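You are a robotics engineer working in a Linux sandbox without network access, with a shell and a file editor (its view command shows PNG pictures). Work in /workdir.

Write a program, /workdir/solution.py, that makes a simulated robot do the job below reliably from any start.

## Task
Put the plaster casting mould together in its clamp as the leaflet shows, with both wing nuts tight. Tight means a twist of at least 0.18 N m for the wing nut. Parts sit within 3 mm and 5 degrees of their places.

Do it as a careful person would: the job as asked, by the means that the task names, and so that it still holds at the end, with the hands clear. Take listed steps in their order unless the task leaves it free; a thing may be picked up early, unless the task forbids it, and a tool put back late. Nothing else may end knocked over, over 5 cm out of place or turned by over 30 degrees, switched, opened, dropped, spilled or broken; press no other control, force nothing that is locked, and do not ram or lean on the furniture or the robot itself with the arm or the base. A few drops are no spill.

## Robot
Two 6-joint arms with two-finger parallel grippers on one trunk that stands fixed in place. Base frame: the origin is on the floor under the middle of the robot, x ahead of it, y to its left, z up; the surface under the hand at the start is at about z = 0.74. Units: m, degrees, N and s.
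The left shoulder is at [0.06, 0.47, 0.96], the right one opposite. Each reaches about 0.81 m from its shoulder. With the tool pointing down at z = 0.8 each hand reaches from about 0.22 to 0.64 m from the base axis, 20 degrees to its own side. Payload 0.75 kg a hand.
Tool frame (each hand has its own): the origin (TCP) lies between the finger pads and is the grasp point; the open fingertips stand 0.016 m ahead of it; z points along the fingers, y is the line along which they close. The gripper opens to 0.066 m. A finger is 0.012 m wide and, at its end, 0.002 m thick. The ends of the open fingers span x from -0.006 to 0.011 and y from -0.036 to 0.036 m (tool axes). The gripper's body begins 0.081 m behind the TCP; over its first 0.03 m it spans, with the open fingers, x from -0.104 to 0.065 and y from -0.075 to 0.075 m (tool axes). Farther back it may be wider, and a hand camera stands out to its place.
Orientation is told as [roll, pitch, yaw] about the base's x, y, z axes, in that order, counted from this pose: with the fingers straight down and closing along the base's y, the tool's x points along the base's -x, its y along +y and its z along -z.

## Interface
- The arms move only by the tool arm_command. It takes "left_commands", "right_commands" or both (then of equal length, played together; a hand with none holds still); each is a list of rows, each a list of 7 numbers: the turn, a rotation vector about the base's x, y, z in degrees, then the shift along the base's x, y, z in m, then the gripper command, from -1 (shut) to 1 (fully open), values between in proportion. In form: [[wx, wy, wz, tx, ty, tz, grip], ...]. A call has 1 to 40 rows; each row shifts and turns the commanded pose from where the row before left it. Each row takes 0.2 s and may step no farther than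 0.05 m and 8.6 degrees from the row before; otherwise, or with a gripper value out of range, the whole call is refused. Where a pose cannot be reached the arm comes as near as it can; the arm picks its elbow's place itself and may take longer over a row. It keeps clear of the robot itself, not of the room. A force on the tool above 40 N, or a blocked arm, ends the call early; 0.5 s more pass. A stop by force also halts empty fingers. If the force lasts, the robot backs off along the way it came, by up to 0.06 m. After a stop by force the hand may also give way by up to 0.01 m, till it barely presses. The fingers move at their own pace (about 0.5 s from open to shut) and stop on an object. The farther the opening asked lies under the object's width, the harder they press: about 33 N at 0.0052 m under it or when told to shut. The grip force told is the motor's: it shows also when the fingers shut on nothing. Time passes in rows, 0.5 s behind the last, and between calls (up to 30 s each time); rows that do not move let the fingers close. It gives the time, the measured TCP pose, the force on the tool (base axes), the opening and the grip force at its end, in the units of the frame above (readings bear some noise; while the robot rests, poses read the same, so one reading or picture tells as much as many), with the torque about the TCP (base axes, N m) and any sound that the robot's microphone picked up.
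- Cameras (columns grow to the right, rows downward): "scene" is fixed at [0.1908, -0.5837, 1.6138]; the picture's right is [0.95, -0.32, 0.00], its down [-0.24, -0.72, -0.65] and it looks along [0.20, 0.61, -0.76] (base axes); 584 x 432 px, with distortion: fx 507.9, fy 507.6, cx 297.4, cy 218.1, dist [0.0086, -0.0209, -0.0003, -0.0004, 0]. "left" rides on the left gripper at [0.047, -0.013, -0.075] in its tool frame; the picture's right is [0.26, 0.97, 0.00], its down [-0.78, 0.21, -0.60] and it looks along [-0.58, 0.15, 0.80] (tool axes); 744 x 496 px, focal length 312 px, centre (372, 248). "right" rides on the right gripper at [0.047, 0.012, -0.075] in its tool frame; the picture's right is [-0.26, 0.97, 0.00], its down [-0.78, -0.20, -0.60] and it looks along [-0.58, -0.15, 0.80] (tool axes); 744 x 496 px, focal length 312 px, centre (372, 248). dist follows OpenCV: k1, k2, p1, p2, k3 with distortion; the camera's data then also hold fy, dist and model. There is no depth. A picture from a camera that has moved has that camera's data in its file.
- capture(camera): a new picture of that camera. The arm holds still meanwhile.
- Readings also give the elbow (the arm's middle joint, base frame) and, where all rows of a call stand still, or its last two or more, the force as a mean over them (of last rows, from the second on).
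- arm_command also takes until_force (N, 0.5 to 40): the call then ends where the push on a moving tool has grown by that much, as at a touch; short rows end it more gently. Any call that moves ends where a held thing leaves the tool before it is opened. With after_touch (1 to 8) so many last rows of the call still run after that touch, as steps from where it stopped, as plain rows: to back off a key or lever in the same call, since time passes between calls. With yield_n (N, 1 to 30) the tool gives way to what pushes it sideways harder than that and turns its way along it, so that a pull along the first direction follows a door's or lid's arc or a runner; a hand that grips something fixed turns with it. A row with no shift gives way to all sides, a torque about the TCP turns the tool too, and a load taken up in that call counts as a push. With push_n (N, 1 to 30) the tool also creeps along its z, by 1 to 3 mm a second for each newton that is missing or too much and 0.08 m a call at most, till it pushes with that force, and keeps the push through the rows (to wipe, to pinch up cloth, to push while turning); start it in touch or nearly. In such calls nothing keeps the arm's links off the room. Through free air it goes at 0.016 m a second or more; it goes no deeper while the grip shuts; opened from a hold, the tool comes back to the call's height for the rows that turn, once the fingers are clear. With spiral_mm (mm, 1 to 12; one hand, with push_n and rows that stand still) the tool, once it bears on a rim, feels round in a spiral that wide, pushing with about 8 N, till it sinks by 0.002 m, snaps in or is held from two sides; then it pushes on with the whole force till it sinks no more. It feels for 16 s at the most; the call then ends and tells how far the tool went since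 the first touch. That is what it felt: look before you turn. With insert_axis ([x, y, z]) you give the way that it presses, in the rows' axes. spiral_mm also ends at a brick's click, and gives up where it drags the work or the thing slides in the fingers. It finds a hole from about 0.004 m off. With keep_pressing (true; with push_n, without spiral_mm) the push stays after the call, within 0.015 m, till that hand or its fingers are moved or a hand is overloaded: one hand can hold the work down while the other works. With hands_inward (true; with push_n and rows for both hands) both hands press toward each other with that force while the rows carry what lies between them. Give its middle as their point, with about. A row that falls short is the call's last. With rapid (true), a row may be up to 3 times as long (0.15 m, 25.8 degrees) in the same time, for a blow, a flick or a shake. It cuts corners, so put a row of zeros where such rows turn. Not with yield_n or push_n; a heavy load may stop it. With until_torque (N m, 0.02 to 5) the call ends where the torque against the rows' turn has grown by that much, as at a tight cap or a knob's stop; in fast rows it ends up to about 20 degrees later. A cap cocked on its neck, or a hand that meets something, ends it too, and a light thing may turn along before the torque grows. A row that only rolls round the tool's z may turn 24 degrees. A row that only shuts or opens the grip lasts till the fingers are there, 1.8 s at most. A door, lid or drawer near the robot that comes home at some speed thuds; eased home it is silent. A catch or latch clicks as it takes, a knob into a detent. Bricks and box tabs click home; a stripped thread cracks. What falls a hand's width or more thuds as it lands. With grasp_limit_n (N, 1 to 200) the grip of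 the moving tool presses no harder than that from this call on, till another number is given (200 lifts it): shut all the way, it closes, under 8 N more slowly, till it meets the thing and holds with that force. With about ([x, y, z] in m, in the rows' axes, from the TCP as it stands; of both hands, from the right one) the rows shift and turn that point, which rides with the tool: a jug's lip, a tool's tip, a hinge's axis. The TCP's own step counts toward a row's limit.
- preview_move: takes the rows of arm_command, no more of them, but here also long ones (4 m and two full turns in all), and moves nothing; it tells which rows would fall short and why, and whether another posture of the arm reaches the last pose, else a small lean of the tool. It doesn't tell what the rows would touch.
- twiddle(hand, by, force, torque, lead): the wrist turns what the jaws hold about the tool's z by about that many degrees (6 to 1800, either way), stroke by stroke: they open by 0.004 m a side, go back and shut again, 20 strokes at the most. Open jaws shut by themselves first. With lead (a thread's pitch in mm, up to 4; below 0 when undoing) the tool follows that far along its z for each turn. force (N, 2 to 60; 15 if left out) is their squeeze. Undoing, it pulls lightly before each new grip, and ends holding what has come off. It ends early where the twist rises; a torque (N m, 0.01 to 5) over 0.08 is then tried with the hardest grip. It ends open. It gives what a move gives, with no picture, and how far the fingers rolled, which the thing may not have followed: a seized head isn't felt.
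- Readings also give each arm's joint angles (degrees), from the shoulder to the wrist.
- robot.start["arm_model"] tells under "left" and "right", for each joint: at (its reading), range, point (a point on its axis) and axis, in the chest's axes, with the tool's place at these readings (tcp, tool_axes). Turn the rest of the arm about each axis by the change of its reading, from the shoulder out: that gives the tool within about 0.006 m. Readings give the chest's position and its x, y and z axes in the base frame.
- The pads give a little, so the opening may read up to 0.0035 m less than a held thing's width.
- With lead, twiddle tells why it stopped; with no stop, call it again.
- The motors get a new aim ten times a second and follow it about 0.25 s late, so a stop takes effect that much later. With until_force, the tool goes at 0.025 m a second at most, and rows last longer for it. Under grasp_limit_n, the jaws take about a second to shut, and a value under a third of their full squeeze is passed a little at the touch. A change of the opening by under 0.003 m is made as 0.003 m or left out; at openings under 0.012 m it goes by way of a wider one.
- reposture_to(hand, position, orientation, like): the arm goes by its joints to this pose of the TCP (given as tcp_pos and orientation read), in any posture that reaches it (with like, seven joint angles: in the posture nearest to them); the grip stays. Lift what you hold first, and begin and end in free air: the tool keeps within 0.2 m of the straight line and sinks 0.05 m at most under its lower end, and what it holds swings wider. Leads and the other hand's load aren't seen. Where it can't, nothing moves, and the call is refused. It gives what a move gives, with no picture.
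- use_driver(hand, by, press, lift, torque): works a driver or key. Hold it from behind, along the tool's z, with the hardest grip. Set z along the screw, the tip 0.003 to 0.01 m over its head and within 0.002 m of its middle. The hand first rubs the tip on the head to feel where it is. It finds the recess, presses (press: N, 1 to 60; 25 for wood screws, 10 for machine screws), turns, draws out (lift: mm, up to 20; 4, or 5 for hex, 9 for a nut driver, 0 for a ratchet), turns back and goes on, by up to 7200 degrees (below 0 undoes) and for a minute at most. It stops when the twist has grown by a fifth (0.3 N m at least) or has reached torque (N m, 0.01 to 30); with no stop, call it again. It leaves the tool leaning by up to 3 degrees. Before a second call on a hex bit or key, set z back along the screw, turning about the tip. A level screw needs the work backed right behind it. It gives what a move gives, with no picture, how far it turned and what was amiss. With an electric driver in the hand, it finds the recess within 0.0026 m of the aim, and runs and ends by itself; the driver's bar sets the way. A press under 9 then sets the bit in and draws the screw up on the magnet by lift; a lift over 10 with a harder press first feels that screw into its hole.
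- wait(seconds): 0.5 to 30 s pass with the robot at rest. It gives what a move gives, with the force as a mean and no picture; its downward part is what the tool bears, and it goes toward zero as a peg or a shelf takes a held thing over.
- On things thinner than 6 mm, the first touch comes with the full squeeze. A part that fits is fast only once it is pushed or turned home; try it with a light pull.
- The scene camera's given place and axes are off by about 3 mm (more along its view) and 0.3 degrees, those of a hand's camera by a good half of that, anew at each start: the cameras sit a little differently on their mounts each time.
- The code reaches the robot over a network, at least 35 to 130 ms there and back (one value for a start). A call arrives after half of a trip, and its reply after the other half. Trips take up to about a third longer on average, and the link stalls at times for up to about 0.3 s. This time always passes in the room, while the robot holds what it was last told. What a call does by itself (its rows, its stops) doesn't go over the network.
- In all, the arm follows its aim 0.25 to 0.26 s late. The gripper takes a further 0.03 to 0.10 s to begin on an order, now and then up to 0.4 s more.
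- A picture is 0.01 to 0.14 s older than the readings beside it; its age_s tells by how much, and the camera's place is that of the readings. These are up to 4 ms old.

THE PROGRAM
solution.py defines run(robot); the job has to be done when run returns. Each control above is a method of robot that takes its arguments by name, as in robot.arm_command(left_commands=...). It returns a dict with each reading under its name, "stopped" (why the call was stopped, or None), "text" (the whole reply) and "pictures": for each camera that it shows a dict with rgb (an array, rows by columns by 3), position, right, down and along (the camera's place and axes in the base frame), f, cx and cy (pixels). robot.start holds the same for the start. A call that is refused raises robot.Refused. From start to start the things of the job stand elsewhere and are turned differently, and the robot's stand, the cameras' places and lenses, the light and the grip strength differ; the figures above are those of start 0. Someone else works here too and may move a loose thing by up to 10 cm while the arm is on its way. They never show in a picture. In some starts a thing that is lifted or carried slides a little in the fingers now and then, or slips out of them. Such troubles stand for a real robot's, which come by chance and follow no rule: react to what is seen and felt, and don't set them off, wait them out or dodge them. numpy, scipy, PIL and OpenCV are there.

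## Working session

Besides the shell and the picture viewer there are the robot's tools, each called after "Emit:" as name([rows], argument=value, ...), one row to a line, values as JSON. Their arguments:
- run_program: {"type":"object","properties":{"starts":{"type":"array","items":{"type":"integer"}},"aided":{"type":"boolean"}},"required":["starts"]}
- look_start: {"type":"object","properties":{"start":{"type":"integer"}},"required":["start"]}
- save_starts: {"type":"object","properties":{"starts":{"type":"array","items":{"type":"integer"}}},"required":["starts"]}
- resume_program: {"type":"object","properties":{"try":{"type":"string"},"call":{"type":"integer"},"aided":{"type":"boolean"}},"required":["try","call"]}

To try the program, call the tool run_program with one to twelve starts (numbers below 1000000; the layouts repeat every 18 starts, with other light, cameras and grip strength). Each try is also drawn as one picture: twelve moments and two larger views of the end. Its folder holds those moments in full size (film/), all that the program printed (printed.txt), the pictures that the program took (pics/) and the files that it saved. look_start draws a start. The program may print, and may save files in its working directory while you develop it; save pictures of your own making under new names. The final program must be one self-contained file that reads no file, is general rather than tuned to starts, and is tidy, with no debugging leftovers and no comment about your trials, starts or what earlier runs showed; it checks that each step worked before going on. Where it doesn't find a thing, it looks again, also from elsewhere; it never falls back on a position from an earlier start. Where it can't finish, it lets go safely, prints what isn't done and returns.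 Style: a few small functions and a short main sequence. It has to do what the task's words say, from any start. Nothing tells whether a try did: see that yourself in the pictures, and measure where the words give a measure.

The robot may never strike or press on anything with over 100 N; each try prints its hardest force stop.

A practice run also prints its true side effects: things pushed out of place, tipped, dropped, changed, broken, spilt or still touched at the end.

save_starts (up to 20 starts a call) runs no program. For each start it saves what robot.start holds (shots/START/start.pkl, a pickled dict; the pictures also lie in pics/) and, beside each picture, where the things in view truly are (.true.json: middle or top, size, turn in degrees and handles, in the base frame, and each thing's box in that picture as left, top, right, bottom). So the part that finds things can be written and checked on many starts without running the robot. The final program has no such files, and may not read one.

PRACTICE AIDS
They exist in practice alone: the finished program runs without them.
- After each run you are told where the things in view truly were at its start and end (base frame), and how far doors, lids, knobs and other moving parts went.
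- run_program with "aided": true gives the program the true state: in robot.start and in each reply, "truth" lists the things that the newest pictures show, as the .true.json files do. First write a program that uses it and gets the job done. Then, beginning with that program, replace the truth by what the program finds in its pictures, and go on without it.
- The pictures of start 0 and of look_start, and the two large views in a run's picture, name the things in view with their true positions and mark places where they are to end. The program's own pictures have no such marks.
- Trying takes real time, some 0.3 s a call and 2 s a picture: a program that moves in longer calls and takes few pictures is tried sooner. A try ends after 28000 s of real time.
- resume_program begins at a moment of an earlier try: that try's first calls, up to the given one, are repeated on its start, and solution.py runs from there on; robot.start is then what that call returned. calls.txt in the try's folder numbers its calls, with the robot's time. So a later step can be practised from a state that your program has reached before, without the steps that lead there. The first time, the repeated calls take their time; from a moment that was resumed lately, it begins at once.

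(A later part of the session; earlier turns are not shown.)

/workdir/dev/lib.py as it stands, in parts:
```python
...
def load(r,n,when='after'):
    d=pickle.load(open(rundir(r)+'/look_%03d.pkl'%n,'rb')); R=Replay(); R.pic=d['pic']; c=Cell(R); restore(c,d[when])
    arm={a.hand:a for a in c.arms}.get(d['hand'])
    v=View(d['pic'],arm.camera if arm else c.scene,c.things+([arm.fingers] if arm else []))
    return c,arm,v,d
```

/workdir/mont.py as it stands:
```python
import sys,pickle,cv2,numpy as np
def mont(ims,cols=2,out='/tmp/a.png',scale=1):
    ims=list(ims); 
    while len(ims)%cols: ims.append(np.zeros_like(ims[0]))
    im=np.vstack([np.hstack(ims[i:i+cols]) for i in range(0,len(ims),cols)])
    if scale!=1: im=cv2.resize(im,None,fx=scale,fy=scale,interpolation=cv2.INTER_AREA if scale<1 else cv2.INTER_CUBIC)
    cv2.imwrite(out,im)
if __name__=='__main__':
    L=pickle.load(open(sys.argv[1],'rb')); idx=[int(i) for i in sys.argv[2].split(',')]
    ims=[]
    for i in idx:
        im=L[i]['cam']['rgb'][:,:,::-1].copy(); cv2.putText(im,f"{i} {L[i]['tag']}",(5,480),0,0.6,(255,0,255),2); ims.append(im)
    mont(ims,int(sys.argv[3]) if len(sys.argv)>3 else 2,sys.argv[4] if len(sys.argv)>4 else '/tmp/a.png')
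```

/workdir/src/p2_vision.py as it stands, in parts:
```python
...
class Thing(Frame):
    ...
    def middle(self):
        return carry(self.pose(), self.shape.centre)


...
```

```bash
cd /workdir; cat src/p5_plan.py src/p6_handle.py; cat dev/tail.py dev/e7.py
```

```text
# ---------------------------------------------------------------- choosing grasps

TIP = np.array([3.4, 0, 16])
BACK_OFF, REGRASP, SHORTLIST = 45, 2.5, 40
Pinch = namedtuple("Pinch", "place direction width opening cost slant lean")
PINCHES = {
    "foot": [Pinch((0, 0, 15), a, 42, 62, 0, 0, 0) for a in range(0, 180, 15)],
    "side": [Pinch((0, 37, z), 0, 15, 36, cost, 40, 20) for z, cost in ((53, 0), (58, 1.5))],
    "collar": [Pinch(carry(turn("z", a), np.array([0, 43, 8.5])), a, 24, 44, 0, 30, 0) for a in range(0, 360, 90)],
    "bar": [Pinch((0, y, 3), 90, 50, 66, (y / 30) ** 2, 16, 0) for y in range(-60, 61, 15)]
    + [Pinch((x, 0, 3), 90, 10, 24, 5, 0, 20) for x in (-20, 20)],
    "nut": [Pinch((0, 0, 7), 0, 38, 58, 0, 20, 0)] + [Pinch((0, 0, 2.5), a, 19, 52, 2, 20, 0) for a in range(60, 121, 15)],
}


class Grasp:
    """The tool tilts about the line of the jaws. To reach far it may also slant or lean; the part then gives way."""

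    def __init__(self, pinch, flip, tilt, slant, lean):
        self.width, self.tilt, self.slant, self.lean = pinch.width, tilt, slant, lean
        self.opening = min(WIDEST, round(pinch.opening + (abs(slant) + abs(lean)) * (pinch.width > 10) / 2))
        x, y, z = pinch.place
        z = max(z, 2.5 + self.opening / 2 * abs(np.sin(np.radians(lean)))) + 5.5 * abs(np.sin(np.radians(tilt)))
        self.at = shift(x, y, z) @ turn("z", pinch.direction + flip)
        self.firm = slant == 0 and abs(lean) <= 5
        self.cost = pinch.cost + (tilt / 30) ** 2 + abs(slant) / 4 + abs(lean) / 3
        self.pose = self.skewed(1)

    def skewed(self, share):
        return (self.at @ turn("z", share * self.slant) @ turn("x", share * self.lean) @ turn("y", self.tilt)
                @ DOWN @ shift(*-TIP))


@lru_cache(None)
def grasps(kind):
    return [Grasp(pinch, *angles) for pinch in PINCHES[kind] for angles in product(
        (0, 180), range(-55, 56, 5), np.unique(np.linspace(-pinch.slant, pinch.slant, 9)), range(-pinch.lean, pinch.lean + 1, 5))]


class Target:
    """Where a part may go, with the cost of going there. It waits above, comes down to entry, and is then put in."""

    def __init__(self, local, cost, step=None, clamp=None):
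        self.local, self.cost, self.step, self.clamp = local, cost, step, clamp
        self.entry, self.outward = (step.entry, step.outward) if step else (6, 0)

    def pose(self, height=0, outward=0):
        return shift(z=height) @ (self.clamp.pose() if self.clamp else np.eye(4)) @ self.local @ shift(y=outward)

    def above(self):
        return self.pose(self.entry + 10, self.outward)


def strain(arm, tools, above):
    """What it costs an arm to work at these tool poses and at those above them; infinite if it can't."""
    q = arm.aim(tools)
    stretch = np.maximum(*(norm(wrist(arm.hand, T), axis=-1) for T in (tools, above)))
    fine = (stretch < REACH - 2) & ((q > LIMITS[0]) & (q < LIMITS[1])).all(-1)
    cost = (np.maximum(0, stretch - 575) / 20) ** 2 + (q[..., 3] / 90) ** 2 + (q[..., 5] / 130) ** 4 + (20 / q[..., 4]) ** 2
    return np.where(fine, cost, np.inf)


def take_costs(arm, poses, grasp):
    return strain(arm, poses @ grasp, shift(z=20) @ poses @ grasp)


def put_costs(arm, targets, tools):
    """For each target and each of these grasps, the cost of putting the part there."""
    poses, above = (np.array(column)[:, None] @ tools for column in zip(*((t.pose(), t.above()) for t in targets)))
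    return strain(arm, poses, above) + [[t.cost] for t in targets]


def fits(cell, arm, thing, T, opening):
    """Whether the opened hand has room at T and on its way there."""
    obstacles = cell.obstacles(but=[thing]) + [TABLE_TOP]
    return all(clearance(*body, *obstacle) > cell.margin for back in (5, BACK_OFF)
               for body in arm.body(T @ shift(z=-back), opening) for obstacle in obstacles)


def can_take(cell, arm, thing, grasp):
    return (clearance(gripper(grasp.opening - 5, arm.hand), grasp.pose, thing.shape, np.eye(4)) > -0.1
            and fits(cell, arm, thing, thing.pose() @ grasp.pose, grasp.opening))


def let_go(width):
    return min(WIDEST, round(width + 12))


def cheapest(table, allowed, count=1):
    """The indices of the lowest finite entries of a table that are allowed."""
    order = np.argsort(table, None)[:min(15 * SHORTLIST, np.isfinite(table).sum())]
    return list(islice((i for i in zip(*np.unravel_index(order, table.shape)) if allowed(*i)), count))


def free_spots(cell, thing, seats):
    """Targets on the table from which a part can be taken to a seat with a new grasp."""
    firm = [g for g in grasps(thing.kind) if g.firm]
    table = np.array([put_costs(arm, seats, np.array([g.pose for g in firm])) + [g.cost for g in firm] for arm in cell.arms])
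    endings = cheapest(table, lambda a, s, g: fits(
        cell, cell.arms[a], thing, seats[s].pose() @ firm[g].pose, let_go(firm[g].width)), SHORTLIST)
    poses = np.array([shift(x, y) @ turn("z", yaw) @ shift(*-thing.shape.centre[:2]) for x in range(320, 620, 55)
                      for y in range(-400, 401, 50) for yaw in range(0, SYMMETRY[thing.kind], 30)])
    onward = np.min([np.full(len(poses), np.inf)] + [
        table[a, s, g] + take_costs(cell.arms[a], poses, firm[g].pose) for a, s, g in endings], 0)
    obstacles = cell.obstacles(but=[thing])
    return [Target(T, REGRASP + cost) for T, cost in zip(poses, onward)
            if np.isfinite(cost) and carry(T, thing.shape.sole)[:, 0].min() > 280
            and all(clearance(thing.shape, T, *obstacle) >= 30 for obstacle in obstacles)]


def best_target(cell, arm, thing, tool, width, targets):
    """The cheapest target for a part in this grasp, with its cost."""
    table = put_costs(arm, targets, tool[None])[:, 0] if targets else np.zeros(0)
    for (t,) in cheapest(table, lambda t: fits(cell, arm, thing, targets[t].pose() @ tool, let_go(width))):
        return table[t], targets[t]
    return np.inf, None


Move = namedtuple("Move", "cost thing arm grasp targets", defaults=(np.inf, None, None, None, None))


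def best_move(cell, thing, targets):
    """The cheapest way to take a part to one of the targets."""
    best, seating = Move(), any(t.step for t in targets)
    usable = [g for g in grasps(thing.kind) if g.firm or not seating]
    tools = np.array([g.pose for g in usable])
    for arm in cell.arms if targets else ():
        taking = take_costs(arm, thing.pose(), tools) + [g.cost for g in usable]
        least = taking + (put_costs(arm, targets, tools).min(0) if seating else min(t.cost for t in targets))
        for (g,) in cheapest(least, lambda g: can_take(cell, arm, thing, usable[g]), SHORTLIST):
            if least[g] < best.cost:
                cost = taking[g] + best_target(cell, arm, thing, tools[g], usable[g].width, targets)[0]
                best = Move(cost, thing, arm, usable[g], targets) if cost < best.cost else best
    return best


def plan(cell, things, seats):
    """The best next move of one of the things: to a seat, or to a spot where it can be grasped better."""
    for cell.margin in (5, 3, 1):
        moves = [best_move(cell, thing, seats) for thing in things]
        if min(move.cost for move in moves) > REGRASP + 2:
            moves += [best_move(cell, thing, free_spots(cell, thing, seats)) for thing in things]
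        best = min(moves, key=lambda move: move.cost)
        if best.arm:
            return best
    raise Trouble(f"the {things[0].kind} is out of reach")


# ---------------------------------------------------------------- picking and placing

SIDE_Z = BOARD_TOP + FOOT_FLOOR
COLLAR_Z = SIDE_Z + SIDE_HEIGHT - COLLAR_RECESS
BAR_Z = COLLAR_Z + COLLAR_HEIGHT
THREAD_Z = ROD_TOP - 7.2
Step = namedtuple("Step", "name kind pose entry outward leans", defaults=(0, (0,)))
STEPS = [
    Step("foot in its frame", "foot", shift(z=BOARD_TOP), 10),
    Step("back side", "side", shift(z=SIDE_Z) @ turn("z", -90), 21, leans=(0, 3, 6, 9)),
    Step("left side", "side", shift(z=SIDE_Z), 21, 10),
    Step("right side", "side", shift(z=SIDE_Z) @ turn("z", 180), 21, 10),
    Step("front side", "side", shift(z=SIDE_Z) @ turn("z", 90), 21, 12),
    Step("collar", "collar", shift(z=COLLAR_Z), 11),
    Step("bar", "bar", shift(z=BAR_Z), ROD_TOP + 4 - BAR_Z),
    Step("left wing nut", "nut", shift(0, ROD_Y, THREAD_Z), 11),
    Step("right wing nut", "nut", shift(0, -ROD_Y, THREAD_Z), 11),
]
FINGERTIPS = TIP + [[0, 10, 0], [0, -10, 0]]


def seats(cell, step):
    """The poses in which a part may go into its place. The plaster follows the foot's play in the frame."""
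    foot = cell.things[2]
    play = shift(*foot.local()[:2, 3]) if foot.seat and step.kind in ("side", "collar") else np.eye(4)
    heel = shift(*SHAPES[step.kind].sole[0])
    return [Target(play @ step.pose @ turn("z", yaw) @ heel @ turn("x", lean) @ inv(heel), lean / 2, step, cell.clamp)
            for yaw in range(0, 360, 15 if step.kind == "nut" else SYMMETRY[step.kind]) for lean in step.leans]


def upright(T):
    """The nearest pose that stands on the table."""
    return shift(*T[:2, 3]) @ turn("z", np.degrees(np.arctan2(T[1, 0] - T[0, 1], T[0, 0] + T[1, 1])))


def offsets(thing, pose):
    """How far the corners of a part's sole lie from where they would be at a pose."""
    return carry(thing.pose(), thing.shape.sole) - carry(pose, thing.shape.sole)


def holding(cell, arm, poses=()):
    """See how the part lies in the hand; gives False, and counts it as lost, if it is gone."""
    thing = arm.load
    if arm.width > 4:
        view = cell.look(arm)
        if poses or (thing.score or 0) < TRUSTED:
            measure_from(view, thing, [thing.local(), *poses], loose(3, 4))
        return True
    arm.load, thing.lost = None, True
    thing.put(upright(thing.pose()), flat(20, 20))
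    return False


def pick(cell, move):
    """Take a part and lift it; gives whether the hand holds it."""
    arm, thing, grasp = move.arm, move.thing, move.grasp
    cell.park(but=arm)
    arm.opening, planned = grasp.opening, thing.pose()
    cell.travel(arm, arm.within_reach(planned @ grasp.pose @ shift(z=-BACK_OFF)))
    for back, tolerance in ((22, 2.5), (0, 1.5)):
        cell.look(arm)
        if thing.lost or norm(offsets(thing, planned), axis=1).max() > 15:
            return False
        arm.settle(arm.within_reach(thing.pose() @ grasp.pose @ shift(z=-back)), FINGERTIPS, tolerance)
    arm.grip(0)
    arm.load, thing.seat = thing.put(inv(arm.tool.pose()) @ thing.pose(), loose(2, 2), arm.tool), None
    arm.slide(arm.within_reach(shift(z=25) @ arm.tool.pose()))
    return holding(cell, arm, [] if grasp.firm else [inv(grasp.skewed(share)) for share in (0.5, 0)])


def insert(cell, arm, target):
    """Bring the held part down into its place; gives whether it is down."""
    thing = arm.load

    def tool(height):
        return target.pose(height) @ inv(thing.local())

    for attempt in range(5):
        for height, tolerance in ((target.entry + 3, 2), (target.entry, 1.1 if target.step else 3)):
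            if not holding(cell, arm):
                return False
            arm.settle(tool(height), carry(thing.local(), thing.shape.sole), tolerance)
        arm.slide(tool(-8), 6)
        if thing.kind in ("bar", "nut") and target.step and offsets(thing, target.pose())[:, 2].mean() > 4:
            arm.send(arm.rows(arm.command, 1) * 2, push_n=5, spiral_mm=4, insert_axis=[0, 0, -1])
        if not holding(cell, arm):
            return False
        if offsets(thing, target.pose())[:, 2].max() < 3.5:
            return True
        arm.slide(tool(target.entry + 10))
        arm.synchronise()
    raise Trouble(f"the {thing.kind} does not go into its place")


def place(cell, arm, target):
    """Put the held part down at a target, draw back and see where it is."""
    thing = arm.load
    cell.travel(arm, arm.within_reach(target.above() @ inv(thing.local())))
    if not insert(cell, arm, target):
        return
    arm.grip(let_go(arm.width))
    arm.load, held = None, thing.pose()
    if target.step:
        thing.put(inv(cell.clamp.pose()) @ held, loose(1.5, 1.5), cell.clamp).seat = target.step
    else:
        thing.put(upright(held), flat(2, 2))
    arm.slide(arm.within_reach(arm.tool.pose() @ shift(z=-BACK_OFF)))
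    view = cell.look(arm)
    if target.step:
        measure_from(view, thing, [shift(z=target.step.pose[2, 3]) @ upright(thing.local()), thing.local()], loose(1.5, 1.5))


def carry_out(cell, move, seats):
    """Pick a part and put it at the best target for the way that it then lies in the hand."""
    arm, thing = move.arm, move.thing
    if pick(cell, move):
        tool = inv(thing.local())
        target = (best_target(cell, arm, thing, tool, arm.width, move.targets)[1]
                  or best_target(cell, arm, thing, tool, arm.width, free_spots(cell, thing, seats))[1])
        if target is None:
            raise Trouble(f"there is no place to put the {thing.kind}")
        place(cell, arm, target)


def assemble(cell, step):
    """Do one step of the leaflet."""
    for _ in range(10):
        if any(thing.seat is step for thing in cell.things):
            return
        parts = [thing for thing in cell.things if thing.kind == step.kind and not thing.seat]
        if all(thing.lost for thing in parts):
            cell.find(parts)
        if all(thing.lost for thing in parts):
            raise Trouble(f"the {step.kind} was not found")
        places = seats(cell, step)
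        carry_out(cell, plan(cell, [thing for thing in parts if not thing.lost], places), places)
    raise Trouble(f"the {step.name} could not be put in place")

# ======== development only
import pickle, time, os, sys, traceback
np.set_printoptions(linewidth=200, suppress=True, precision=1)
DBG = dict(n=0, calls=0, cell=None, t0=time.time(), truth=None)
def frames_of(c): return c.things + [f for a in c.arms for f in (a.linkage, a.tool, a.fingers, a.camera)] + [c.scene]
def snapshot(c):
    F = frames_of(c); ix = lambda f: None if f is None else F.index(f)
    enc = lambda v: ('frame', ix(v)) if isinstance(v, Frame) else ('step', v.name) if isinstance(v, Step) else v
    keep = lambda o, skip: {k: enc(v) for k, v in vars(o).items() if k not in skip}
    return dict(mean=c.belief.mean.copy(), cov=c.belief.cov.copy(), frames=[keep(f, ('belief', 'shape')) for f in F],
                arms=[keep(a, ('robot', 'reply')) for a in c.arms])
def restore(c, s):
    F = frames_of(c); dec = lambda v: F[v[1]] if isinstance(v, tuple) and len(v) == 2 and isinstance(v[0], str) and v[0] == 'frame' else next(x for x in STEPS if x.name == v[1]) if isinstance(v, tuple) and len(v) == 2 and isinstance(v[0], str) and v[0] == 'step' else v
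    c.belief.mean, c.belief.cov = s['mean'].copy(), s['cov'].copy()
    for o, d in list(zip(F, s['frames'])) + list(zip(c.arms, s['arms'])): vars(o).update({k: dec(v) for k, v in d.items()})
    for a in c.arms: a.fingers.shape = fingers(round(a.width, 1))
def say(*a): print('[%d %.0fs]' % (DBG['calls'], DBG.get('time', 0)), *a, flush=True)
def mark(name):
    pickle.dump(snapshot(DBG['cell']), open('mark_%d.pkl' % DBG['calls'], 'wb')); say('MARK', name)
class Spy:
    def __init__(s, r): s.r, s.start, s.Refused = r, r.start, getattr(r, 'Refused', Exception)
    def __getattr__(s, name):
        def call(**k):
            DBG['calls'] += 1; out = getattr(s.r, name)(**k)
            if 'time_s' in out: DBG['time'] = out['time_s']
            if out.get('truth'): DBG['truth'] = out['truth']
            if name == 'capture': DBG['pic'] = out['pictures'][k['camera']]
            else:
                if out.get('stopped'): say('STOPPED', out['stopped'])
                for l in out['text'].split('\n'):
                    if any(w in l.lower() for w in ('sound', 'short', 'heard')): say('TEXT', l[:200])
            return out
        return call
_look = Cell.look
def look_dbg(self, arm=None, seek=()):
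    before = snapshot(self); t = time.process_time()
    pre = arm and arm.camera.pose()
    view = _look(self, arm, seek); DBG['n'] += 1
    pickle.dump(dict(pic=DBG['pic'], before=before, after=snapshot(self), hand=arm and arm.hand, seek=list(seek), truth=DBG['truth']), open('look_%03d.pkl' % DBG['n'], 'wb'))
    say('look', DBG['n'], arm.hand if arm else 'scene', ' '.join('%s%s' % (t.kind[:2], '?' if t.lost else '') + ('%.0f' % (t.score * 100) if t.score is not None else '') for t in self.things if t.score is not None or t.lost),
        '' if not arm else 'jump %s' % untwist(inv(pre) @ arm.camera.pose()), '%.1fs' % (time.process_time() - t))
    return view
Cell.look = look_dbg
def start_cell(robot, resume=None, calls=0):
    robot = Spy(robot); DBG['calls'] = calls
    if resume: robot.start = pickle.load(open('/workdir/shots/0/start.pkl', 'rb'))
    c = DBG['cell'] = Cell(robot)
    if resume:
        restore(c, pickle.load(open(resume, 'rb')))
        for a in c.arms: a.reply = robot.r.start
    return c
def trace(owner, name, show):
    f = owner[name] if isinstance(owner, dict) else getattr(owner, name)
    def g(*a, **k):
        c0 = DBG['calls']; t = time.process_time(); out = f(*a, **k)
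        try: msg = show(out, DBG['calls'] - c0, time.process_time() - t, *a, **k)
        except Exception as e: msg = 'trace error %r' % e
        if msg: say(msg)
        return out
    if isinstance(owner, dict): owner[name] = g
    else: setattr(owner, name, g)
def gdesc(g): return 't%d s%d l%d w%d' % (g.tilt, g.slant, g.lean, g.width)
G_ = globals()
trace(G_, 'plan', lambda m, n, t, *a: 'PLAN %s at %s %s %s cost %.1f %s margin %d %.1fs' % (m.thing.kind, m.thing.middle(), m.arm.hand, gdesc(m.grasp), m.cost, 'seat' if m.targets[0].step else 'SPOT', a[0].margin, t))
trace(G_, 'pick', lambda ok, n, t, c, m: 'PICK %s w %.1f' % (ok, m.arm.width) + (' in hand %s score %s' % (untwist(m.thing.local() @ m.grasp.pose), m.thing.score) if ok else ''))
trace(Arm, 'settle', lambda o, n, t, a, goal, pts, tol: '  settle %d calls miss %s max %.1f q %s' % (n, (a.miss(goal, pts) / LEVEL).mean(0), norm(a.miss(goal, pts), axis=1).max(), a.linkage.q.round()))
def held(ok, n, t, c, a, poses=()):
    if not ok: return 'NOT HOLDING w %.1f' % a.width
    th = a.load; return '  held w %.1f %s vs clamp %s' % (a.width, untwist(th.local() @ DOWN), untwist(inv(c.clamp.pose()) @ th.pose()))
trace(G_, 'holding', held)
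_place = place
def place(cell, arm, target):
    th = arm.load; say('PLACE', th.kind, target.step.name if target.step else 'spot', untwist(target.local), 'cost %.1f' % target.cost); _place(cell, arm, target)
    say('PLACED', th.kind, 'off', untwist(inv(target.pose()) @ th.pose()), 'score', th.score); mark('placed')
def run(robot):
    c=start_cell(robot)
    try:
        c.survey(); mark('surveyed')
        for step in STEPS: assemble(c,step)
    except Trouble as t: say('TROUBLE',t)
    mark('end')
```

Emit:
run_program(starts=[0], aided=true)

```text
start 0: the program ran to its end; ended at 199 s after 131 calls; force stops 0; side effects: mould side0 is still touched; picture: runs/015_start0/film.png
truly, at the start (base frame, m): mould foot middle [0.335, 0.266, 0.754], turned 130.0 degrees; mould side middle [0.441, -0.287, 0.775], turned 176.0 degrees; mould side middle [0.316, -0.048, 0.775], turned -31.0 degrees; mould side middle [0.613, 0.074, 0.775], turned 25.0 degrees; mould side middle [0.619, -0.157, 0.775], turned -78.0 degrees; pouring collar middle [0.369, 0.452, 0.751], turned 80.0 degrees; clamp bar middle [0.518, 0.3, 0.746], turned 78.0 degrees; wing nut middle [0.555, -0.333, 0.75], turned -33.0 degrees; wing nut middle [0.357, -0.148, 0.75], turned 101.0 degrees
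truly, at the end (base frame, m): mould foot middle [0.484, -0.001, 0.772], turned -180.0 degrees; mould side middle [0.516, -0.006, 0.816], turned 91.0 degrees; mould side middle [0.316, -0.048, 0.775], turned -31.0 degrees; mould side middle [0.613, 0.074, 0.775], turned 25.0 degrees; mould side middle [0.619, -0.157, 0.775], turned -78.0 degrees; pouring collar middle [0.369, 0.452, 0.751], turned 80.0 degrees; clamp bar middle [0.518, 0.3, 0.746], turned 78.0 degrees; wing nut middle [0.555, -0.333, 0.75], turned -33.0 degrees; wing nut middle [0.357, -0.148, 0.75], turned 101.0 degrees; leaflet middle [0.806, -0.007, 0.873], turned -97.0 degrees
-26.2 -40.   66.6   2.9 -27.3  -3.3] vs clamp [  5.8   4.8  36.5   2.2   0.4 -90.2]
[99 167s] look 32 right cl79 le74 fo74 si67 jump [ 1.7 -0.2 -0.2  0.1  0.   0.1] 0.7s
[99 167s]   held w 16.3 [-25.9 -40.2  66.6   3.  -27.1  -3.2] vs clamp [ -2.1  -3.8  50.9  -1.    0.3 -89.5]
[100 169s]   settle 1 calls miss [ 0.6 -0.5  1.7] max 1.1 q [ 41.  58.  38.  17.  65. 131.]
[101 169s] look 33 right cl81 le74 fo73 si74 jump [ 1.8 -0.2 -0.5  0.2  0.1  0.1] 0.5s
[101 169s]   held w 16.3 [-25.8 -40.2  66.7   3.  -26.9  -3.2] vs clamp [  2.3   0.3  51.7   0.4   0.2 -90.2]
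[103 171s]   settle 2 calls miss [ 1.1 -0.   0.5] max 1.2 q [ 41.  58.  38.  17.  65. 132.]
[105 172s] look 34 right cl79 le74 fo71 si71 jump [ 1.6 -0.1 -0.5  0.2  0.  -0. ] 0.6s
[105 172s]   held w 16.3 [-25.9 -40.2  66.6   3.1 -27.1  -3.2] vs clamp [  6.1   6.3  36.7   2.    0.1 -90.2]
[107 174s] look 35 right cl75 le74 fo57 si72 jump [ 1.9 -0.1  0.2  0.1  0.   0.1] 0.7s
[107 174s]   held w 16.3 [-25.4 -40.2  66.5   3.1 -26.8  -3.1] vs clamp [ -1.5  -3.3  45.6  -1.1  -0.1 -89.7]
[111 178s]   settle 4 calls miss [-1.5 -0.5 -1.1] max 1.7 q [ 41.  58.  37.  16.  65. 131.]
[112 178s] look 36 right cl71 le74 fo65 si76 jump [ 1.7  0.1 -0.7  0.2  0.1 -0. ] 0.6s
[112 178s]   held w 16.3 [-26.9 -38.8  65.2   2.6 -27.9  -4. ] vs clamp [  5.4  -2.3  55.1   0.1  -2.  -89.1]
[117 182s]   settle 5 calls miss [ 0.6 -0.8  0.3] max 1.1 q [ 40.  58.  38.  19.  64. 131.]
[119 184s] look 37 right cl76 le74 fo67 si66 si?39 jump [ 1.9 -0.2 -0.3  0.2  0.1 -0.1] 2.3s
[119 184s]   held w 16.3 [-26.2 -39.9  66.3   2.9 -27.5  -3.2] vs clamp [  6.    5.3  36.9   2.    1.3 -90.8]
[121 187s] look 38 right cl71 le74 fo47 si69 si?44 jump [ 1.9 -0.3  0.1  0.2  0.   0. ] 2.3s
[121 187s]   held w 16.3 [-25.4 -40.1  66.5   3.  -26.9  -3. ] vs clamp [ -1.3  -3.5  43.3  -0.7   0.4 -90. ]
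[123 191s]   settle 2 calls miss [ 0.7 -0.6 -1.8] max 1.2 q [ 41.  58.  37.  16.  66. 132.]
[124 191s] look 39 right cl71 le74 fo61 si72 si? jump [ 1.3 -0.2 -0.4  0.1  0.1  0. ] 0.7s
[124 191s]   held w 16.3 [-25.1 -40.3  66.5   3.2 -26.7  -2.9] vs clamp [  1.5   0.3  55.1   0.1  -0.  -89.9]
[128 195s]   settle 4 calls miss [0.1 0.6 0.5] max 0.7 q [ 41.  58.  37.  16.  65. 131.]
[130 197s] look 40 right cl69 le74 fo63 si74 si60 jump [ 1.8 -0.  -0.3  0.1  0.1 -0. ] 0.6s
[130 197s]   held w 16.3 [-25.1 -40.4  66.3   3.2 -26.9  -2.9] vs clamp [  9.2   4.2  36.3   2.    0.1 -90.4]
[131 199s] TROUBLE the side does not go into its place
[131 199s] MARK end
```

```bash
cd /workdir; cat runs/015_start0/printed.txt | cut -c1-220 | head -120; cat dev/show.py dev/lib.py
```

```text
[5 7s] look 1 scene cl86 le74 fo87 co98 ba86 si99 si99 si97 si86 nu85 nu81  19.8s
[7 31s] look 2 left cl94 le74 ba58 si94 si100 si95 nu82 nu96 jump [-1.7  0.9  0.5  1.   0.2 -0.5] 0.9s
[9 34s] look 3 left cl96 le74 fo100 ba?44 si100 si93 nu87 jump [ 0.3 -0.1  0.4 -0.1 -0.1  0. ] 1.2s
[11 39s] look 4 left cl91 le74 ba? si96 si100 si97 nu84 nu88 jump [-1.3 -1.2 -0.8  0.   0.3  0.1] 0.7s
[14 47s] look 5 right cl92 le74 ba74 si90 si94 jump [-6.6  1.7 -0.2  1.   4.1 -1.1] 0.8s
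[16 50s] look 6 right cl91 le74 fo99 co88 ba81 si100 si97 si99 jump [ 2.7  0.1  0.3  0.1 -0.3 -0.1] 0.9s
[18 55s] look 7 right cl95 le74 ba?49 si74 si100 si88 nu81 jump [-1.4  0.2 -0.7  0.2 -0.1  0.2] 1.8s
[20 60s] look 8 scene cl86 le74 fo89 co99 ba87 si99 si99 si97 si97 nu84 nu79  0.6s
[20 60s] MARK surveyed
[20 60s] PLAN foot at [332.3 263.6  14.5] left t-15 s0 l0 w42 cost 1.4 seat margin 5 0.2s
[22 64s] look 9 left cl95 le74 fo100 si99 si95 nu66 jump [ 0.7  0.2  1.3  0.1 -0.3  0.2] 0.6s
[23 66s]   settle 1 calls miss [ 2.3 -0.2 -0.3] max 2.3 q [  27.   17.  126.   24.   38. -103.]
[24 66s] look 10 left cl89 le74 fo100 si99 si94 nu68 jump [-0.7 -0.4 -0.1  0.1  0.1  0.1] 0.8s
[28 70s]   settle 4 calls miss [ 1.  -0.1  0.5] max 1.0 q [  29.   21.  126.   26.   33. -104.]
[31 72s] look 11 left le74 fo84 si94 si93 nu66 jump [-1.4  0.4 -1.5  0.2  0.1  0.2] 0.5s
[31 72s]   held w 41.0 [   7.2    0.    31.3  -18.4    4.7 -149.4] vs clamp [-154.3  268.1   22.3    0.2    0.8   39.7]
[31 72s] PICK True w 41.0 in hand [ 0.1 -0.1 -0.7 -0.2 -1.  -0.3] score 0.83639544
[31 72s] PLACE foot foot in its frame [ 0.   0.  17.2  0.   0.  90. ] cost 0.0
[33 81s] look 12 left cl98 le74 fo79 si91 si100 jump [ 1.1  1.  -0.1 -0.1 -0.   0.1] 0.7s
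[33 81s]   held w 41.0 [   7.2    0.    31.3  -18.6    4.6 -149.3] vs clamp [ 0.7  0.1 33.7  0.8 -0.2 90.3]
[35 83s]   settle 2 calls miss [0.6 0.2 0.3] max 1.2 q [ 47.  59.  43.   3.  63. -15.]
[36 83s] look 13 left cl97 le74 fo81 si85 si100 jump [-0.6 -0.7 -0.5  0.   0.1  0.2] 0.6s
[36 83s]   held w 41.0 [   7.1    0.    31.2  -18.3    4.6 -149.3] vs clamp [-1.1 -0.  29.7 -0.4  0.2 89.6]
[38 86s]   settle 2 calls miss [ 0.5 -0.4 -0. ] max 0.8 q [ 47.  60.  42.   3.  64. -14.]
[40 87s] look 14 left cl99 le74 fo82 si85 si92 jump [-0.6 -0.2 -0.7 -0.1  0.2  0.2] 0.6s
[40 87s]   held w 41.0 [   7.1    0.1   31.2  -18.3    4.4 -149.1] vs clamp [ 0.7 -0.6 18.7 -0.4 -0.2 89.9]
[43 91s] look 15 left cl74 le74 fo82 si92 si98 nu85 jump [-0.2 -0.5 -0.3 -0.1  0.   0.1] 0.7s
[43 91s] PLACED foot off [-0.5 -0.8  1.7 -0.2  0.2 -0.1] score 0.8155258
[43 91s] MARK placed
[43 91s] PLAN side at [ 440.9 -293.1   35. ] right t30 s0 l0 w15 cost 2.6 seat margin 5 0.8s
[46 103s] look 16 right le74 si99 nu91 jump [ 0.6  0.   0.8 -0.1  0.1 -0. ] 0.4s
[47 104s]   settle 1 calls miss [-1.7 -0.5  0.6] max 1.8 q [21. 47. 66.  9. 94. 26.]
[48 104s] look 17 right le74 si96 nu90 jump [ 0.6 -0.3  0.2  0.1 -0.1  0.1] 0.3s
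[50 106s]   settle 2 calls miss [1.  0.6 0.4] max 1.2 q [22. 46. 72.  9. 88. 26.]
[53 109s] look 18 right le74 si89 nu93 jump [ 0.4 -0.2  0.4  0.  -0.1  0. ] 0.3s
[53 109s]   held w 17.1 [-27.7 -39.7  59.8   4.5 -29.5  -4.4] vs clamp [ -46.3 -320.7   21.8   -2.9    0.9    1.5]
[53 109s] PICK True w 17.1 in hand [-1.6  1.8 -1.   5.4  0.5 -3.1] score 0.8927039
[53 109s] PLACE side spot [ 445.1 -226.2    0.     0.     0.    30. ] cost 5.2
[55 112s] look 19 right le74 si97 si87 si93 nu82 jump [-0.3 -0.3  0.  -0.2 -0.2  0.1] 0.6s
[55 112s]   held w 17.1 [-28.  -39.5  59.5   4.4 -29.9  -4.5] vs clamp [ -40.7 -225.8   21.3    0.    -0.7   28.7]
[56 114s]   settle 1 calls miss [-0.5 -0.5  0. ] max 0.7 q [ 35.  55.  53.   4. 101.  12.]
[57 114s] look 20 right le74 si84 nu81 jump [-0.1 -0.7  0.1 -0.  -0.1  0. ] 0.4s
[57 114s]   held w 17.1 [-28.2 -39.5  59.4   4.3 -30.1  -4.5] vs clamp [ -39.5 -226.4    9.    -0.    -0.3   29.7]
[58 115s]   settle 1 calls miss [-0.4 -0.2  0.6] max 0.6 q [ 35.  56.  52.   4. 101.  12.]
[60 116s] look 21 right le74 si84 nu82 jump [-0.2 -0.6 -0.4 -0.  -0.1  0.1] 0.4s
[60 116s]   held w 17.1 [-27.9 -39.5  59.4   4.3 -30.   -4.4] vs clamp [ -37.4 -224.9   -0.5    0.2   -0.7   29.7]
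[63 120s] look 22 right cl44 le74 si91 si99 si80 nu83 jump [-0.6 -0.3 -0.7 -0.   0.   0.1] 0.7s
[63 120s] PLACED side off [ 2.7  0.4  0.  -0.   0.  -0.1] score 0.9876543
[63 120s] MARK placed
[63 120s] PLAN side at [ 432.3 -198.3   35. ] right t30 s0 l0 w15 cost 2.7 seat margin 5 0.3s
[65 122s] look 23 right cl71 le74 si94 si100 nu82 jump [-0.8 -0.3 -0.1 -0.2 -0.  -0.1] 0.6s
[67 124s]   settle 2 calls miss [-1.3  1.1  0.5] max 1.7 q [ 37.  60.  41.  -0. 109.  10.]
[68 124s] look 24 right le74 si100 si98 nu83 jump [ 0.3  0.  -0.3  0.  -0.1  0. ] 0.6s
[69 125s]   settle 1 calls miss [-0.2 -0.8 -1.6] max 1.0 q [ 37.  58.  48.   0. 103.  10.]
[72 128s] look 25 right le74 si100 si79 si94 nu80 jump [ 0.1 -1.   0.5 -0.  -0.3  0.1] 0.5s
[72 128s]   held w 16.3 [-26.2 -39.6  66.1   2.9 -27.1  -3.6] vs clamp [ -37.5 -227.4   19.8   -2.6    2.8   34.3]
[72 128s] PICK True w 16.3 in hand [-3.1  0.4  3.2  3.7  2.9 -2.7] score 0.79156095
[72 128s] PLACE side back side [  0.8  -0.5  29.2   0.    0.  -90. ] cost 0.0
[75 141s] look 26 right cl85 le74 fo87 si63 si100 jump [-1.3 -1.  -0.5 -0.  -0.5 -0.1] 0.7s
[75 141s]   held w 16.3 [-27.6 -39.2  65.    3.  -28.4  -4.3] vs clamp [ 44.7  27.8  75.5  11.   -2.1 -93. ]
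[78 145s]   settle 3 calls miss [-0.6  1.4  1.6] max 1.7 q [ 40.  56.  42.  18.  62. 131.]
[79 145s] look 27 right cl84 le74 fo71 si84 jump [ 0.9  0.2 -0.3  0.2  0.3  0.1] 0.5s
[79 145s]   held w 16.3 [-28.4 -38.7  64.5   2.6 -29.3  -4.4] vs clamp [  3.5  -2.9  51.7  -0.1  -1.1 -90.3]
[81 147s]   settle 2 calls miss [ 0.4 -0.  -2.7] max 1.1 q [ 40.  56.  42.  19.  61. 130.]
[83 148s] look 28 right cl80 le74 fo70 si81 si?28 jump [ 1.5 -0.2 -0.5  0.2  0.1 -0.1] 2.4s
[83 148s]   held w 16.3 [-28.7 -38.2  64.4   2.3 -29.5  -4.5] vs clamp [  8.3   3.7  37.2   1.6  -0.6 -90.2]
[85 152s] look 29 right cl80 le74 fo70 si71 si?46 jump [ 1.8 -0.1 -0.4  0.1  0.   0.1] 2.6s
[85 152s]   held w 16.3 [-27.6 -39.4  65.7   2.6 -28.8  -3.6] vs clamp [ -1.7  -0.1  44.2  -0.5   1.1 -90.3]
[89 158s]   settle 4 calls miss [1.  1.3 2.3] max 1.8 q [ 40.  56.  41.  19.  62. 130.]
[90 158s] look 30 right cl79 le74 fo71 si68 si?4 jump [ 1.5 -0.4 -0.2  0.1  0.1 -0. ] 2.7s
[90 158s]   held w 16.3 [-26.7 -39.9  66.2   2.9 -27.9  -3.4] vs clamp [  1.2  -0.6  50.9   0.5   0.9 -90.1]
[95 164s]   settle 5 calls miss [1.2 0.3 1.3] max 1.4 q [ 40.  57.  40.  18.  63. 131.]
[97 166s] look 31 right cl80 le74 fo71 si67 si53 jump [ 1.5  0.1 -0.8  0.1 -0.  -0. ] 0.6s
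[97 166s]   held w 16.3 [-26.2 -40.   66.6   2.9 -27.3  -3.3] vs clamp [  5.8   4.8  36.5   2.2   0.4 -90.2]
[99 167s] look 32 right cl79 le74 fo74 si67 jump [ 1.7 -0.2 -0.2  0.1  0.   0.1] 0.7s
[99 167s]   held w 16.3 [-25.9 -40.2  66.6   3.  -27.1  -3.2] vs clamp [ -2.1  -3.8  50.9  -1.    0.3 -89.5]
[100 169s]   settle 1 calls miss [ 0.6 -0.5  1.7] max 1.1 q [ 41.  58.  38.  17.  65. 131.]
[101 169s] look 33 right cl81 le74 fo73 si74 jump [ 1.8 -0.2 -0.5  0.2  0.1  0.1] 0.5s
[101 169s]   held w 16.3 [-25.8 -40.2  66.7   3.  -26.9  -3.2] vs clamp [  2.3   0.3  51.7   0.4   0.2 -90.2]
[103 171s]   settle 2 calls miss [ 1.1 -0.   0.5] max 1.2 q [ 41.  58.  38.  17.  65. 132.]
[105 172s] look 34 right cl79 le74 fo71 si71 jump [ 1.6 -0.1 -0.5  0.2  0.  -0. ] 0.6s
[105 172s]   held w 16.3 [-25.9 -40.2  66.6   3.1 -27.1  -3.2] vs clamp [  6.1   6.3  36.7   2.    0.1 -90.2]
[107 174s] look 35 right cl75 le74 fo57 si72 jump [ 1.9 -0.1  0.2  0.1  0.   0.1] 0.7s
[107 174s]   held w 16.3 [-25.4 -40.2  66.5   3.1 -26.8  -3.1] vs clamp [ -1.5  -3.3  45.6  -1.1  -0.1 -89.7]
[111 178s]   settle 4 calls miss [-1.5 -0.5 -1.1] max 1.7 q [ 41.  58.  37.  16.  65. 131.]
[112 178s] look 36 right cl71 le74 fo65 si76 jump [ 1.7  0.1 -0.7  0.2  0.1 -0. ] 0.6s
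[112 178s]   held w 16.3 [-26.9 -38.8  65.2   2.6 -27.9  -4. ] vs clamp [  5.4  -2.3  55.1   0.1  -2.  -89.1]
[117 182s]   settle 5 calls miss [ 0.6 -0.8  0.3] max 1.1 q [ 40.  58.  38.  19.  64. 131.]
[119 184s] look 37 right cl76 le74 fo67 si66 si?39 jump [ 1.9 -0.2 -0.3  0.2  0.1 -0.1] 2.3s
[119 184s]   held w 16.3 [-26.2 -39.9  66.3   2.9 -27.5  -3.2] vs clamp [  6.    5.3  36.9   2.    1.3 -90.8]
[121 187s] look 38 right cl71 le74 fo47 si69 si?44 jump [ 1.9 -0.3  0.1  0.2  0.   0. ] 2.3s
[121 187s]   held w 16.3 [-25.4 -40.1  66.5   3.  -26.9  -3. ] vs clamp [ -1.3  -3.5  43.3  -0.7   0.4 -90. ]
[123 191s]   settle 2 calls miss [ 0.7 -0.6 -1.8] max 1.2 q [ 41.  58.  37.  16.  66. 132.]
[124 191s] look 39 right cl71 le74 fo61 si72 si? jump [ 1.3 -0.2 -0.4  0.1  0.1  0. ] 0.7s
[124 191s]   held w 16.3 [-25.1 -40.3  66.5   3.2 -26.7  -2.9] vs clamp [  1.5   0.3  55.1   0.1  -0.  -89.9]
[128 195s]   settle 4 calls miss [0.1 0.6 0.5] max 0.7 q [ 41.  58.  37.  16.  65. 131.]
[130 197s] look 40 right cl69 le74 fo63 si74 si60 jump [ 1.8 -0.  -0.3  0.1  0.1 -0. ] 0.6s
[130 197s]   held w 16.3 [-25.1 -40.4  66.3   3.2 -26.9  -2.9] vs clamp [  9.2   4.2  36.3   2.    0.1 -90.4]
[131 199s] TROUBLE the side does not go into its place
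[131 199s] MARK end
from lib import *
# show.py run n,n,n [cols] [zoom x0 y0 x1 y1] [raw]
a=sys.argv[1:]; raw='raw' in a; a=[x for x in a if x!='raw']; ims=[]
for n in a[1].split(','):
    r,n=n.split(':') if ':' in n else (a[0],n)
    c,arm,v,d=load(r,int(n)); z=int(a[3]) if len(a)>3 else 1
    im=cv2.resize(np.ascontiguousarray(v.rgb[:,:,::-1]).astype(np.uint8),None,fx=z,fy=z,interpolation=cv2.INTER_CUBIC) if raw else draw(v,z)
    im=cv2.copyMakeBorder(im,0,496*z-im.shape[0],0,744*z-im.shape[1],0)
    if len(a)>4: x0,y0,x1,y1=[int(k)*z for k in a[4:8]]; im=im[y0:y1,x0:x1].copy()
    cv2.putText(im,'%s:%s'%(r,n),(5,im.shape[0]-8),0,0.7,(255,0,255),2); ims.append(im)
mont(ims,int(a[2]) if len(a)>2 else 2)
import sys,os,glob,pickle,json,time
os.environ.setdefault('OMP_NUM_THREADS','1'); os.environ.setdefault('OPENBLAS_NUM_THREADS','1')
for f in sorted(glob.glob('/workdir/src/p*.py')): exec(compile(open(f).read(),f,'exec'))
np.set_printoptions(linewidth=200,suppress=True,precision=2)
sys.path.insert(0,'/workdir')
from mont import mont
def draw(view,z=1,things=None):
    im=cv2.resize(np.ascontiguousarray(view.rgb[:,:,::-1]).astype(np.uint8),None,fx=z,fy=z,interpolation=cv2.INTER_CUBIC)
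    for t in things or view.known():
        o=Outline(view,t,2000); off,sure=o.match(1.5)
        for p,a,b in zip(o.pixels,off,sure): cv2.circle(im,tuple(((p+.5)*z-.5).round().astype(int)),1 if z>1 else 0,(255,0,0) if abs(a)<1.5 and b>.15 else (0,0,255),-1)
    return im
def truths(s):
    out={}
    for f in sorted(glob.glob(f'/workdir/shots/{s}/pics/*.true.json')):
        for x in json.load(open(f))['things']: out[(x['name'],tuple(x['centre']))]=x
    return [(x['name'].split()[-1],x['centre'][0]*1000,x['centre'][1]*1000,x['yaw']) for x in out.values()]
exec(compile(open('/workdir/dev/tail.py').read(),'tail.py','exec'))
if not os.environ.get("LOUD"): say=lambda *a:0
def rundir(r): return glob.glob('/workdir/runs/%03d_*'%int(r))[0]
class Replay:
    def __init__(s): s.start=pickle.load(open('/workdir/shots/0/start.pkl','rb')); s.pic=None
    def capture(s,camera): return {'pictures':{camera:s.pic}}
def load(r,n,when='after'):
    d=pickle.load(open(rundir(r)+'/look_%03d.pkl'%n,'rb')); R=Replay(); R.pic=d['pic']; c=Cell(R); restore(c,d[when])
    arm={a.hand:a for a in c.arms}.get(d['hand'])
    v=View(d['pic'],arm.camera if arm else c.scene,c.things+([arm.fingers] if arm else []))
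    return c,arm,v,d
```

View /workdir/runs/015_start0/film.png

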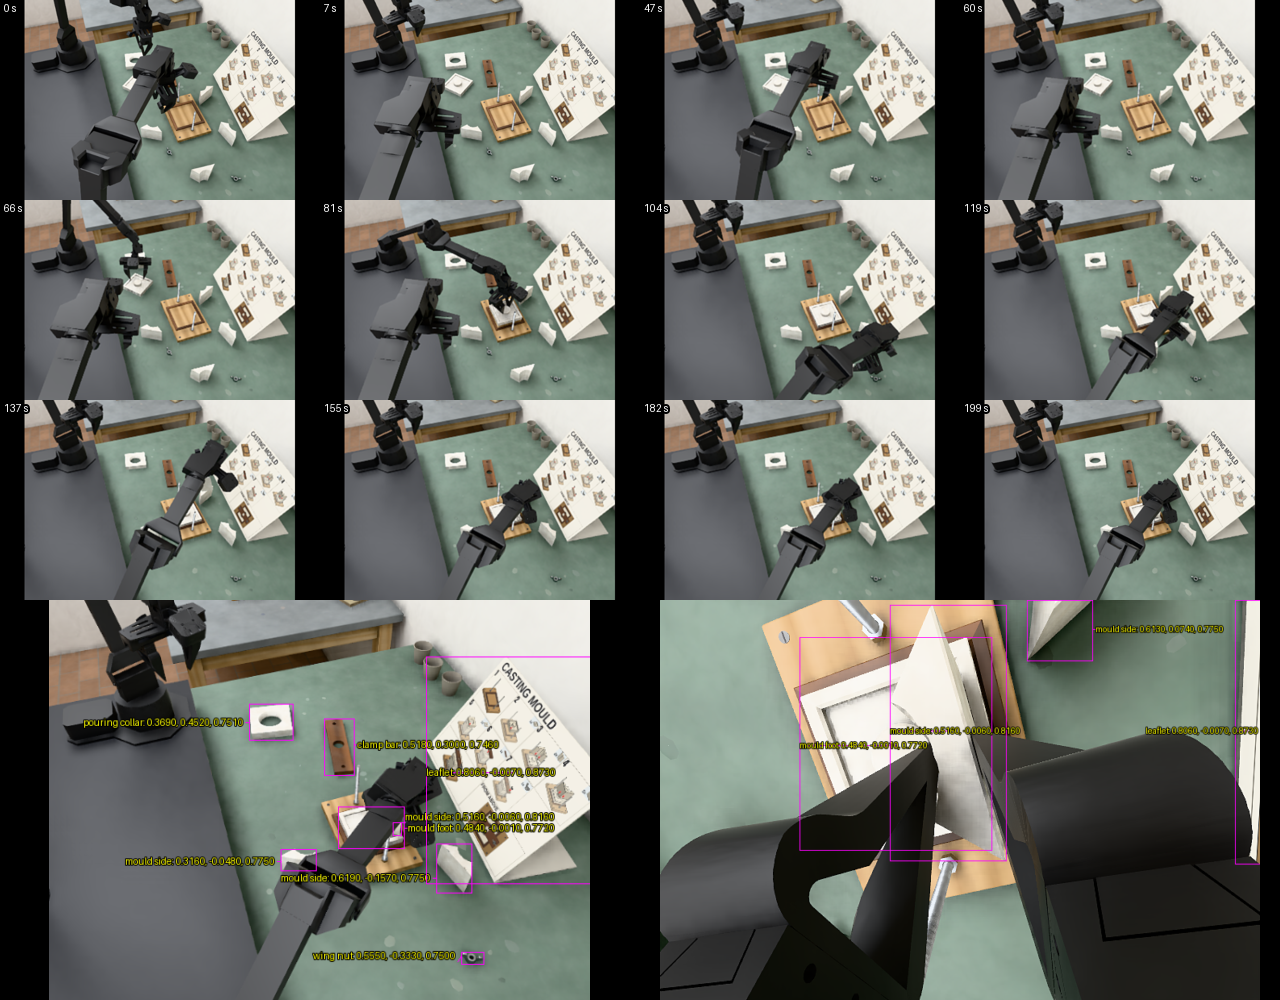

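```bash
cd /workdir/dev; cat > cmp.py <<'E'
from lib import *
r=sys.argv[1]
for n in range(int(sys.argv[2]),int(sys.argv[3])+1):
    c,arm,v,d=load(r,n)
    tr=d['truth']; tr=tr['things'] if isinstance(tr,dict) else tr
    if n==int(sys.argv[2]) and len(sys.argv)>4: print(tr)
    out=[]
    for t in c.things[2:]:
        if t.anchor is None or t.parent is None: continue
        m=t.middle(); cand=[x for x in tr if t.kind in x['name']]
        if not cand: continue
        P=np.array([np.array(x['centre'])*1000-[0,0,740] for x in cand]); i=norm(P-m,axis=1).argmin()
        out.append('%s true %s err %s'%(t.kind,P[i],(m-P[i]).round(1)))
    print(n,' | '.join(out))
E
python cmp.py 15 11 40 v; python show.py 15 27,28,33,34 2 1; cat ../runs/015_start0/calls.txt | sed -n 76,90p | cut -c1-300
```

```text
[{'name': 'mould foot', 'centre': [0.329, 0.267, 0.776], 'size': [0.112, 0.112, 0.029], 'yaw': 130.0, 'tilt': 1, 'foot_top_z': [0.76, 0.791]}, {'name': 'mould side', 'centre': [0.441, -0.287, 0.775], 'size': [0.09, 0.029, 0.07], 'yaw': 176.0, 'tilt': 0, 'foot_top_z': [0.74, 0.81]}, {'name': 'mould side', 'centre': [0.316, -0.048, 0.775], 'size': [0.09, 0.029, 0.07], 'yaw': -31.0, 'tilt': 0, 'foot_top_z': [0.74, 0.81]}, {'name': 'mould side', 'centre': [0.613, 0.074, 0.775], 'size': [0.09, 0.029, 0.07], 'yaw': 25.0, 'tilt': 0, 'foot_top_z': [0.74, 0.81]}, {'name': 'mould side', 'centre': [0.619, -0.157, 0.775], 'size': [0.09, 0.029, 0.07], 'yaw': -78.0, 'tilt': 0, 'foot_top_z': [0.74, 0.81]}, {'name': 'pouring collar', 'centre': [0.369, 0.452, 0.751], 'size': [0.112, 0.112, 0.022], 'yaw': 80.0, 'tilt': 0, 'foot_top_z': [0.74, 0.762]}, {'name': 'clamp bar', 'centre': [0.518, 0.3, 0.746], 'size': [0.206, 0.05, 0.012], 'yaw': 78.0, 'tilt': 0, 'foot_top_z': [0.74, 0.752]}, {'name':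 'wing nut', 'centre': [0.555, -0.333, 0.75], 'size': [0.04, 0.019, 0.021], 'yaw': -33.0, 'tilt': 0, 'foot_top_z': [0.74, 0.761]}, {'name': 'wing nut', 'centre': [0.357, -0.148, 0.75], 'size': [0.04, 0.019, 0.021], 'yaw': 101.0, 'tilt': 0, 'foot_top_z': [0.74, 0.761]}]
11 foot true [329. 267.  36.] err [-0.4 -0.8  0.8]
12 foot true [486.   0.  47.] err [-2.  -0.2  1.2]
13 foot true [484.   0.  44.] err [-2.2  0.1  0.2]
14 foot true [486.   0.  32.] err [-2.5 -0.5  1.2]
15 foot true [486.   0.  32.] err [-2.4 -0.4  1.4]
16 foot true [486.   0.  32.] err [-2.  -0.   1.4]
17 foot true [486.   0.  32.] err [-1.9  0.1  1.4]
18 foot true [486.   0.  32.] err [-1.8  0.1  1.4] | side true [ 442. -288.   56.] err [-3.3 -0.4 -0.8]
19 foot true [486.   0.  32.] err [-1.9  0.1  1.4] | side true [ 431. -199.   57.] err [-2.  -0.1 -0.8]
20 foot true [486.   0.  32.] err [-1.8  0.1  1.4] | side true [ 432. -199.   45.] err [-2.  -0.9 -1.1]
21 foot true [486.   0.  32.] err [-1.8  0.1  1.4] | side true [ 434. -198.   35.] err [-2.1 -0.5 -0.5]
22 foot true [486.   0.  32.] err [-1.8  0.2  1.4]
23 foot true [486.   0.  32.] err [-1.8  0.3  1.4]
24 foot true [486.   0.  32.] err [-1.8  0.2  1.4]
25 foot true [486.   0.  32.] err [-1.8  0.2  1.4] | side true [ 433. -198.   56.] err [-1.8 -2.  -2.2]
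26 foot true [486.   0.  32.] err [-1.4  0.3  1.7] | side true [555.  22. 115.] err [-1.7  2.1 -0.7]
27 foot true [486.   0.  32.] err [-1.5  0.5  1.7] | side true [519.  -3.  87.] err [-1.6  1.8  0. ]
28 foot true [486.   0.  32.] err [-1.4  0.6  1.7] | side true [524.   3.  73.] err [-2.2  1.7 -0.1]
29 foot true [486.   0.  32.] err [-1.4  0.6  1.7] | side true [516.  -1.  80.] err [-2.6  2.  -1.3]
30 foot true [486.   0.  32.] err [-1.3  0.6  1.8] | side true [518.  -2.  87.] err [-2.2  2.4 -1.3]
31 foot true [486.   0.  32.] err [-1.3  0.7  1.7] | side true [522.   2.  73.] err [-2.4  3.3 -0.9]
32 foot true [486.   0.  32.] err [-1.3  0.7  1.7] | side true [516.  -4.  87.] err [-2.9  2.4 -1.6]
33 foot true [486.   0.  32.] err [-1.2  0.7  1.8] | side true [519.  -1.  88.] err [-2.1  2.8 -1.3]
34 foot true [486.   0.  32.] err [-1.2  0.7  1.7] | side true [522.   4.  73.] err [-2.   3.2 -0.6]
35 foot true [484.  -1.  32.] err [-0.2  1.7  1.9] | side true [516.  -4.  82.] err [-2.3  3.2 -1.7]
36 foot true [484.  -1.  32.] err [-0.3  1.8  1.9] | side true [521.  -1.  91.] err [-1.6  1.9 -0.2]
37 foot true [484.  -1.  32.] err [-0.4  1.9  1.7] | side true [523.   3.  73.] err [-2.5  2.6 -0.9]
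38 foot true [484.  -1.  32.] err [-0.3  1.9  1.7] | side true [517.  -4.  79.] err [-2.9  2.6 -1.1]
39 foot true [484.  -1.  32.] err [-0.3  1.9  1.8] | side true [519.  -1.  91.] err [-2.6  3.3 -0.8]
40 foot true [484.  -1.  32.] err [-0.4  2.   1.6] | side true [526.   3.  73.] err [-2.6  2.3 -1.1]
76 143.1 s arm_command
77 143.8 s arm_command
78 144.6 s arm_command
79 144.7 s capture
80 145.9 s arm_command
81 146.6 s arm_command
82 148.4 s arm_command
83 148.4 s capture
84 151.8 s arm_command
85 151.8 s capture
86 155.3 s arm_command
87 156.1 s arm_command
88 156.8 s arm_command
89 157.7 s arm_command
90 157.7 s capture
```

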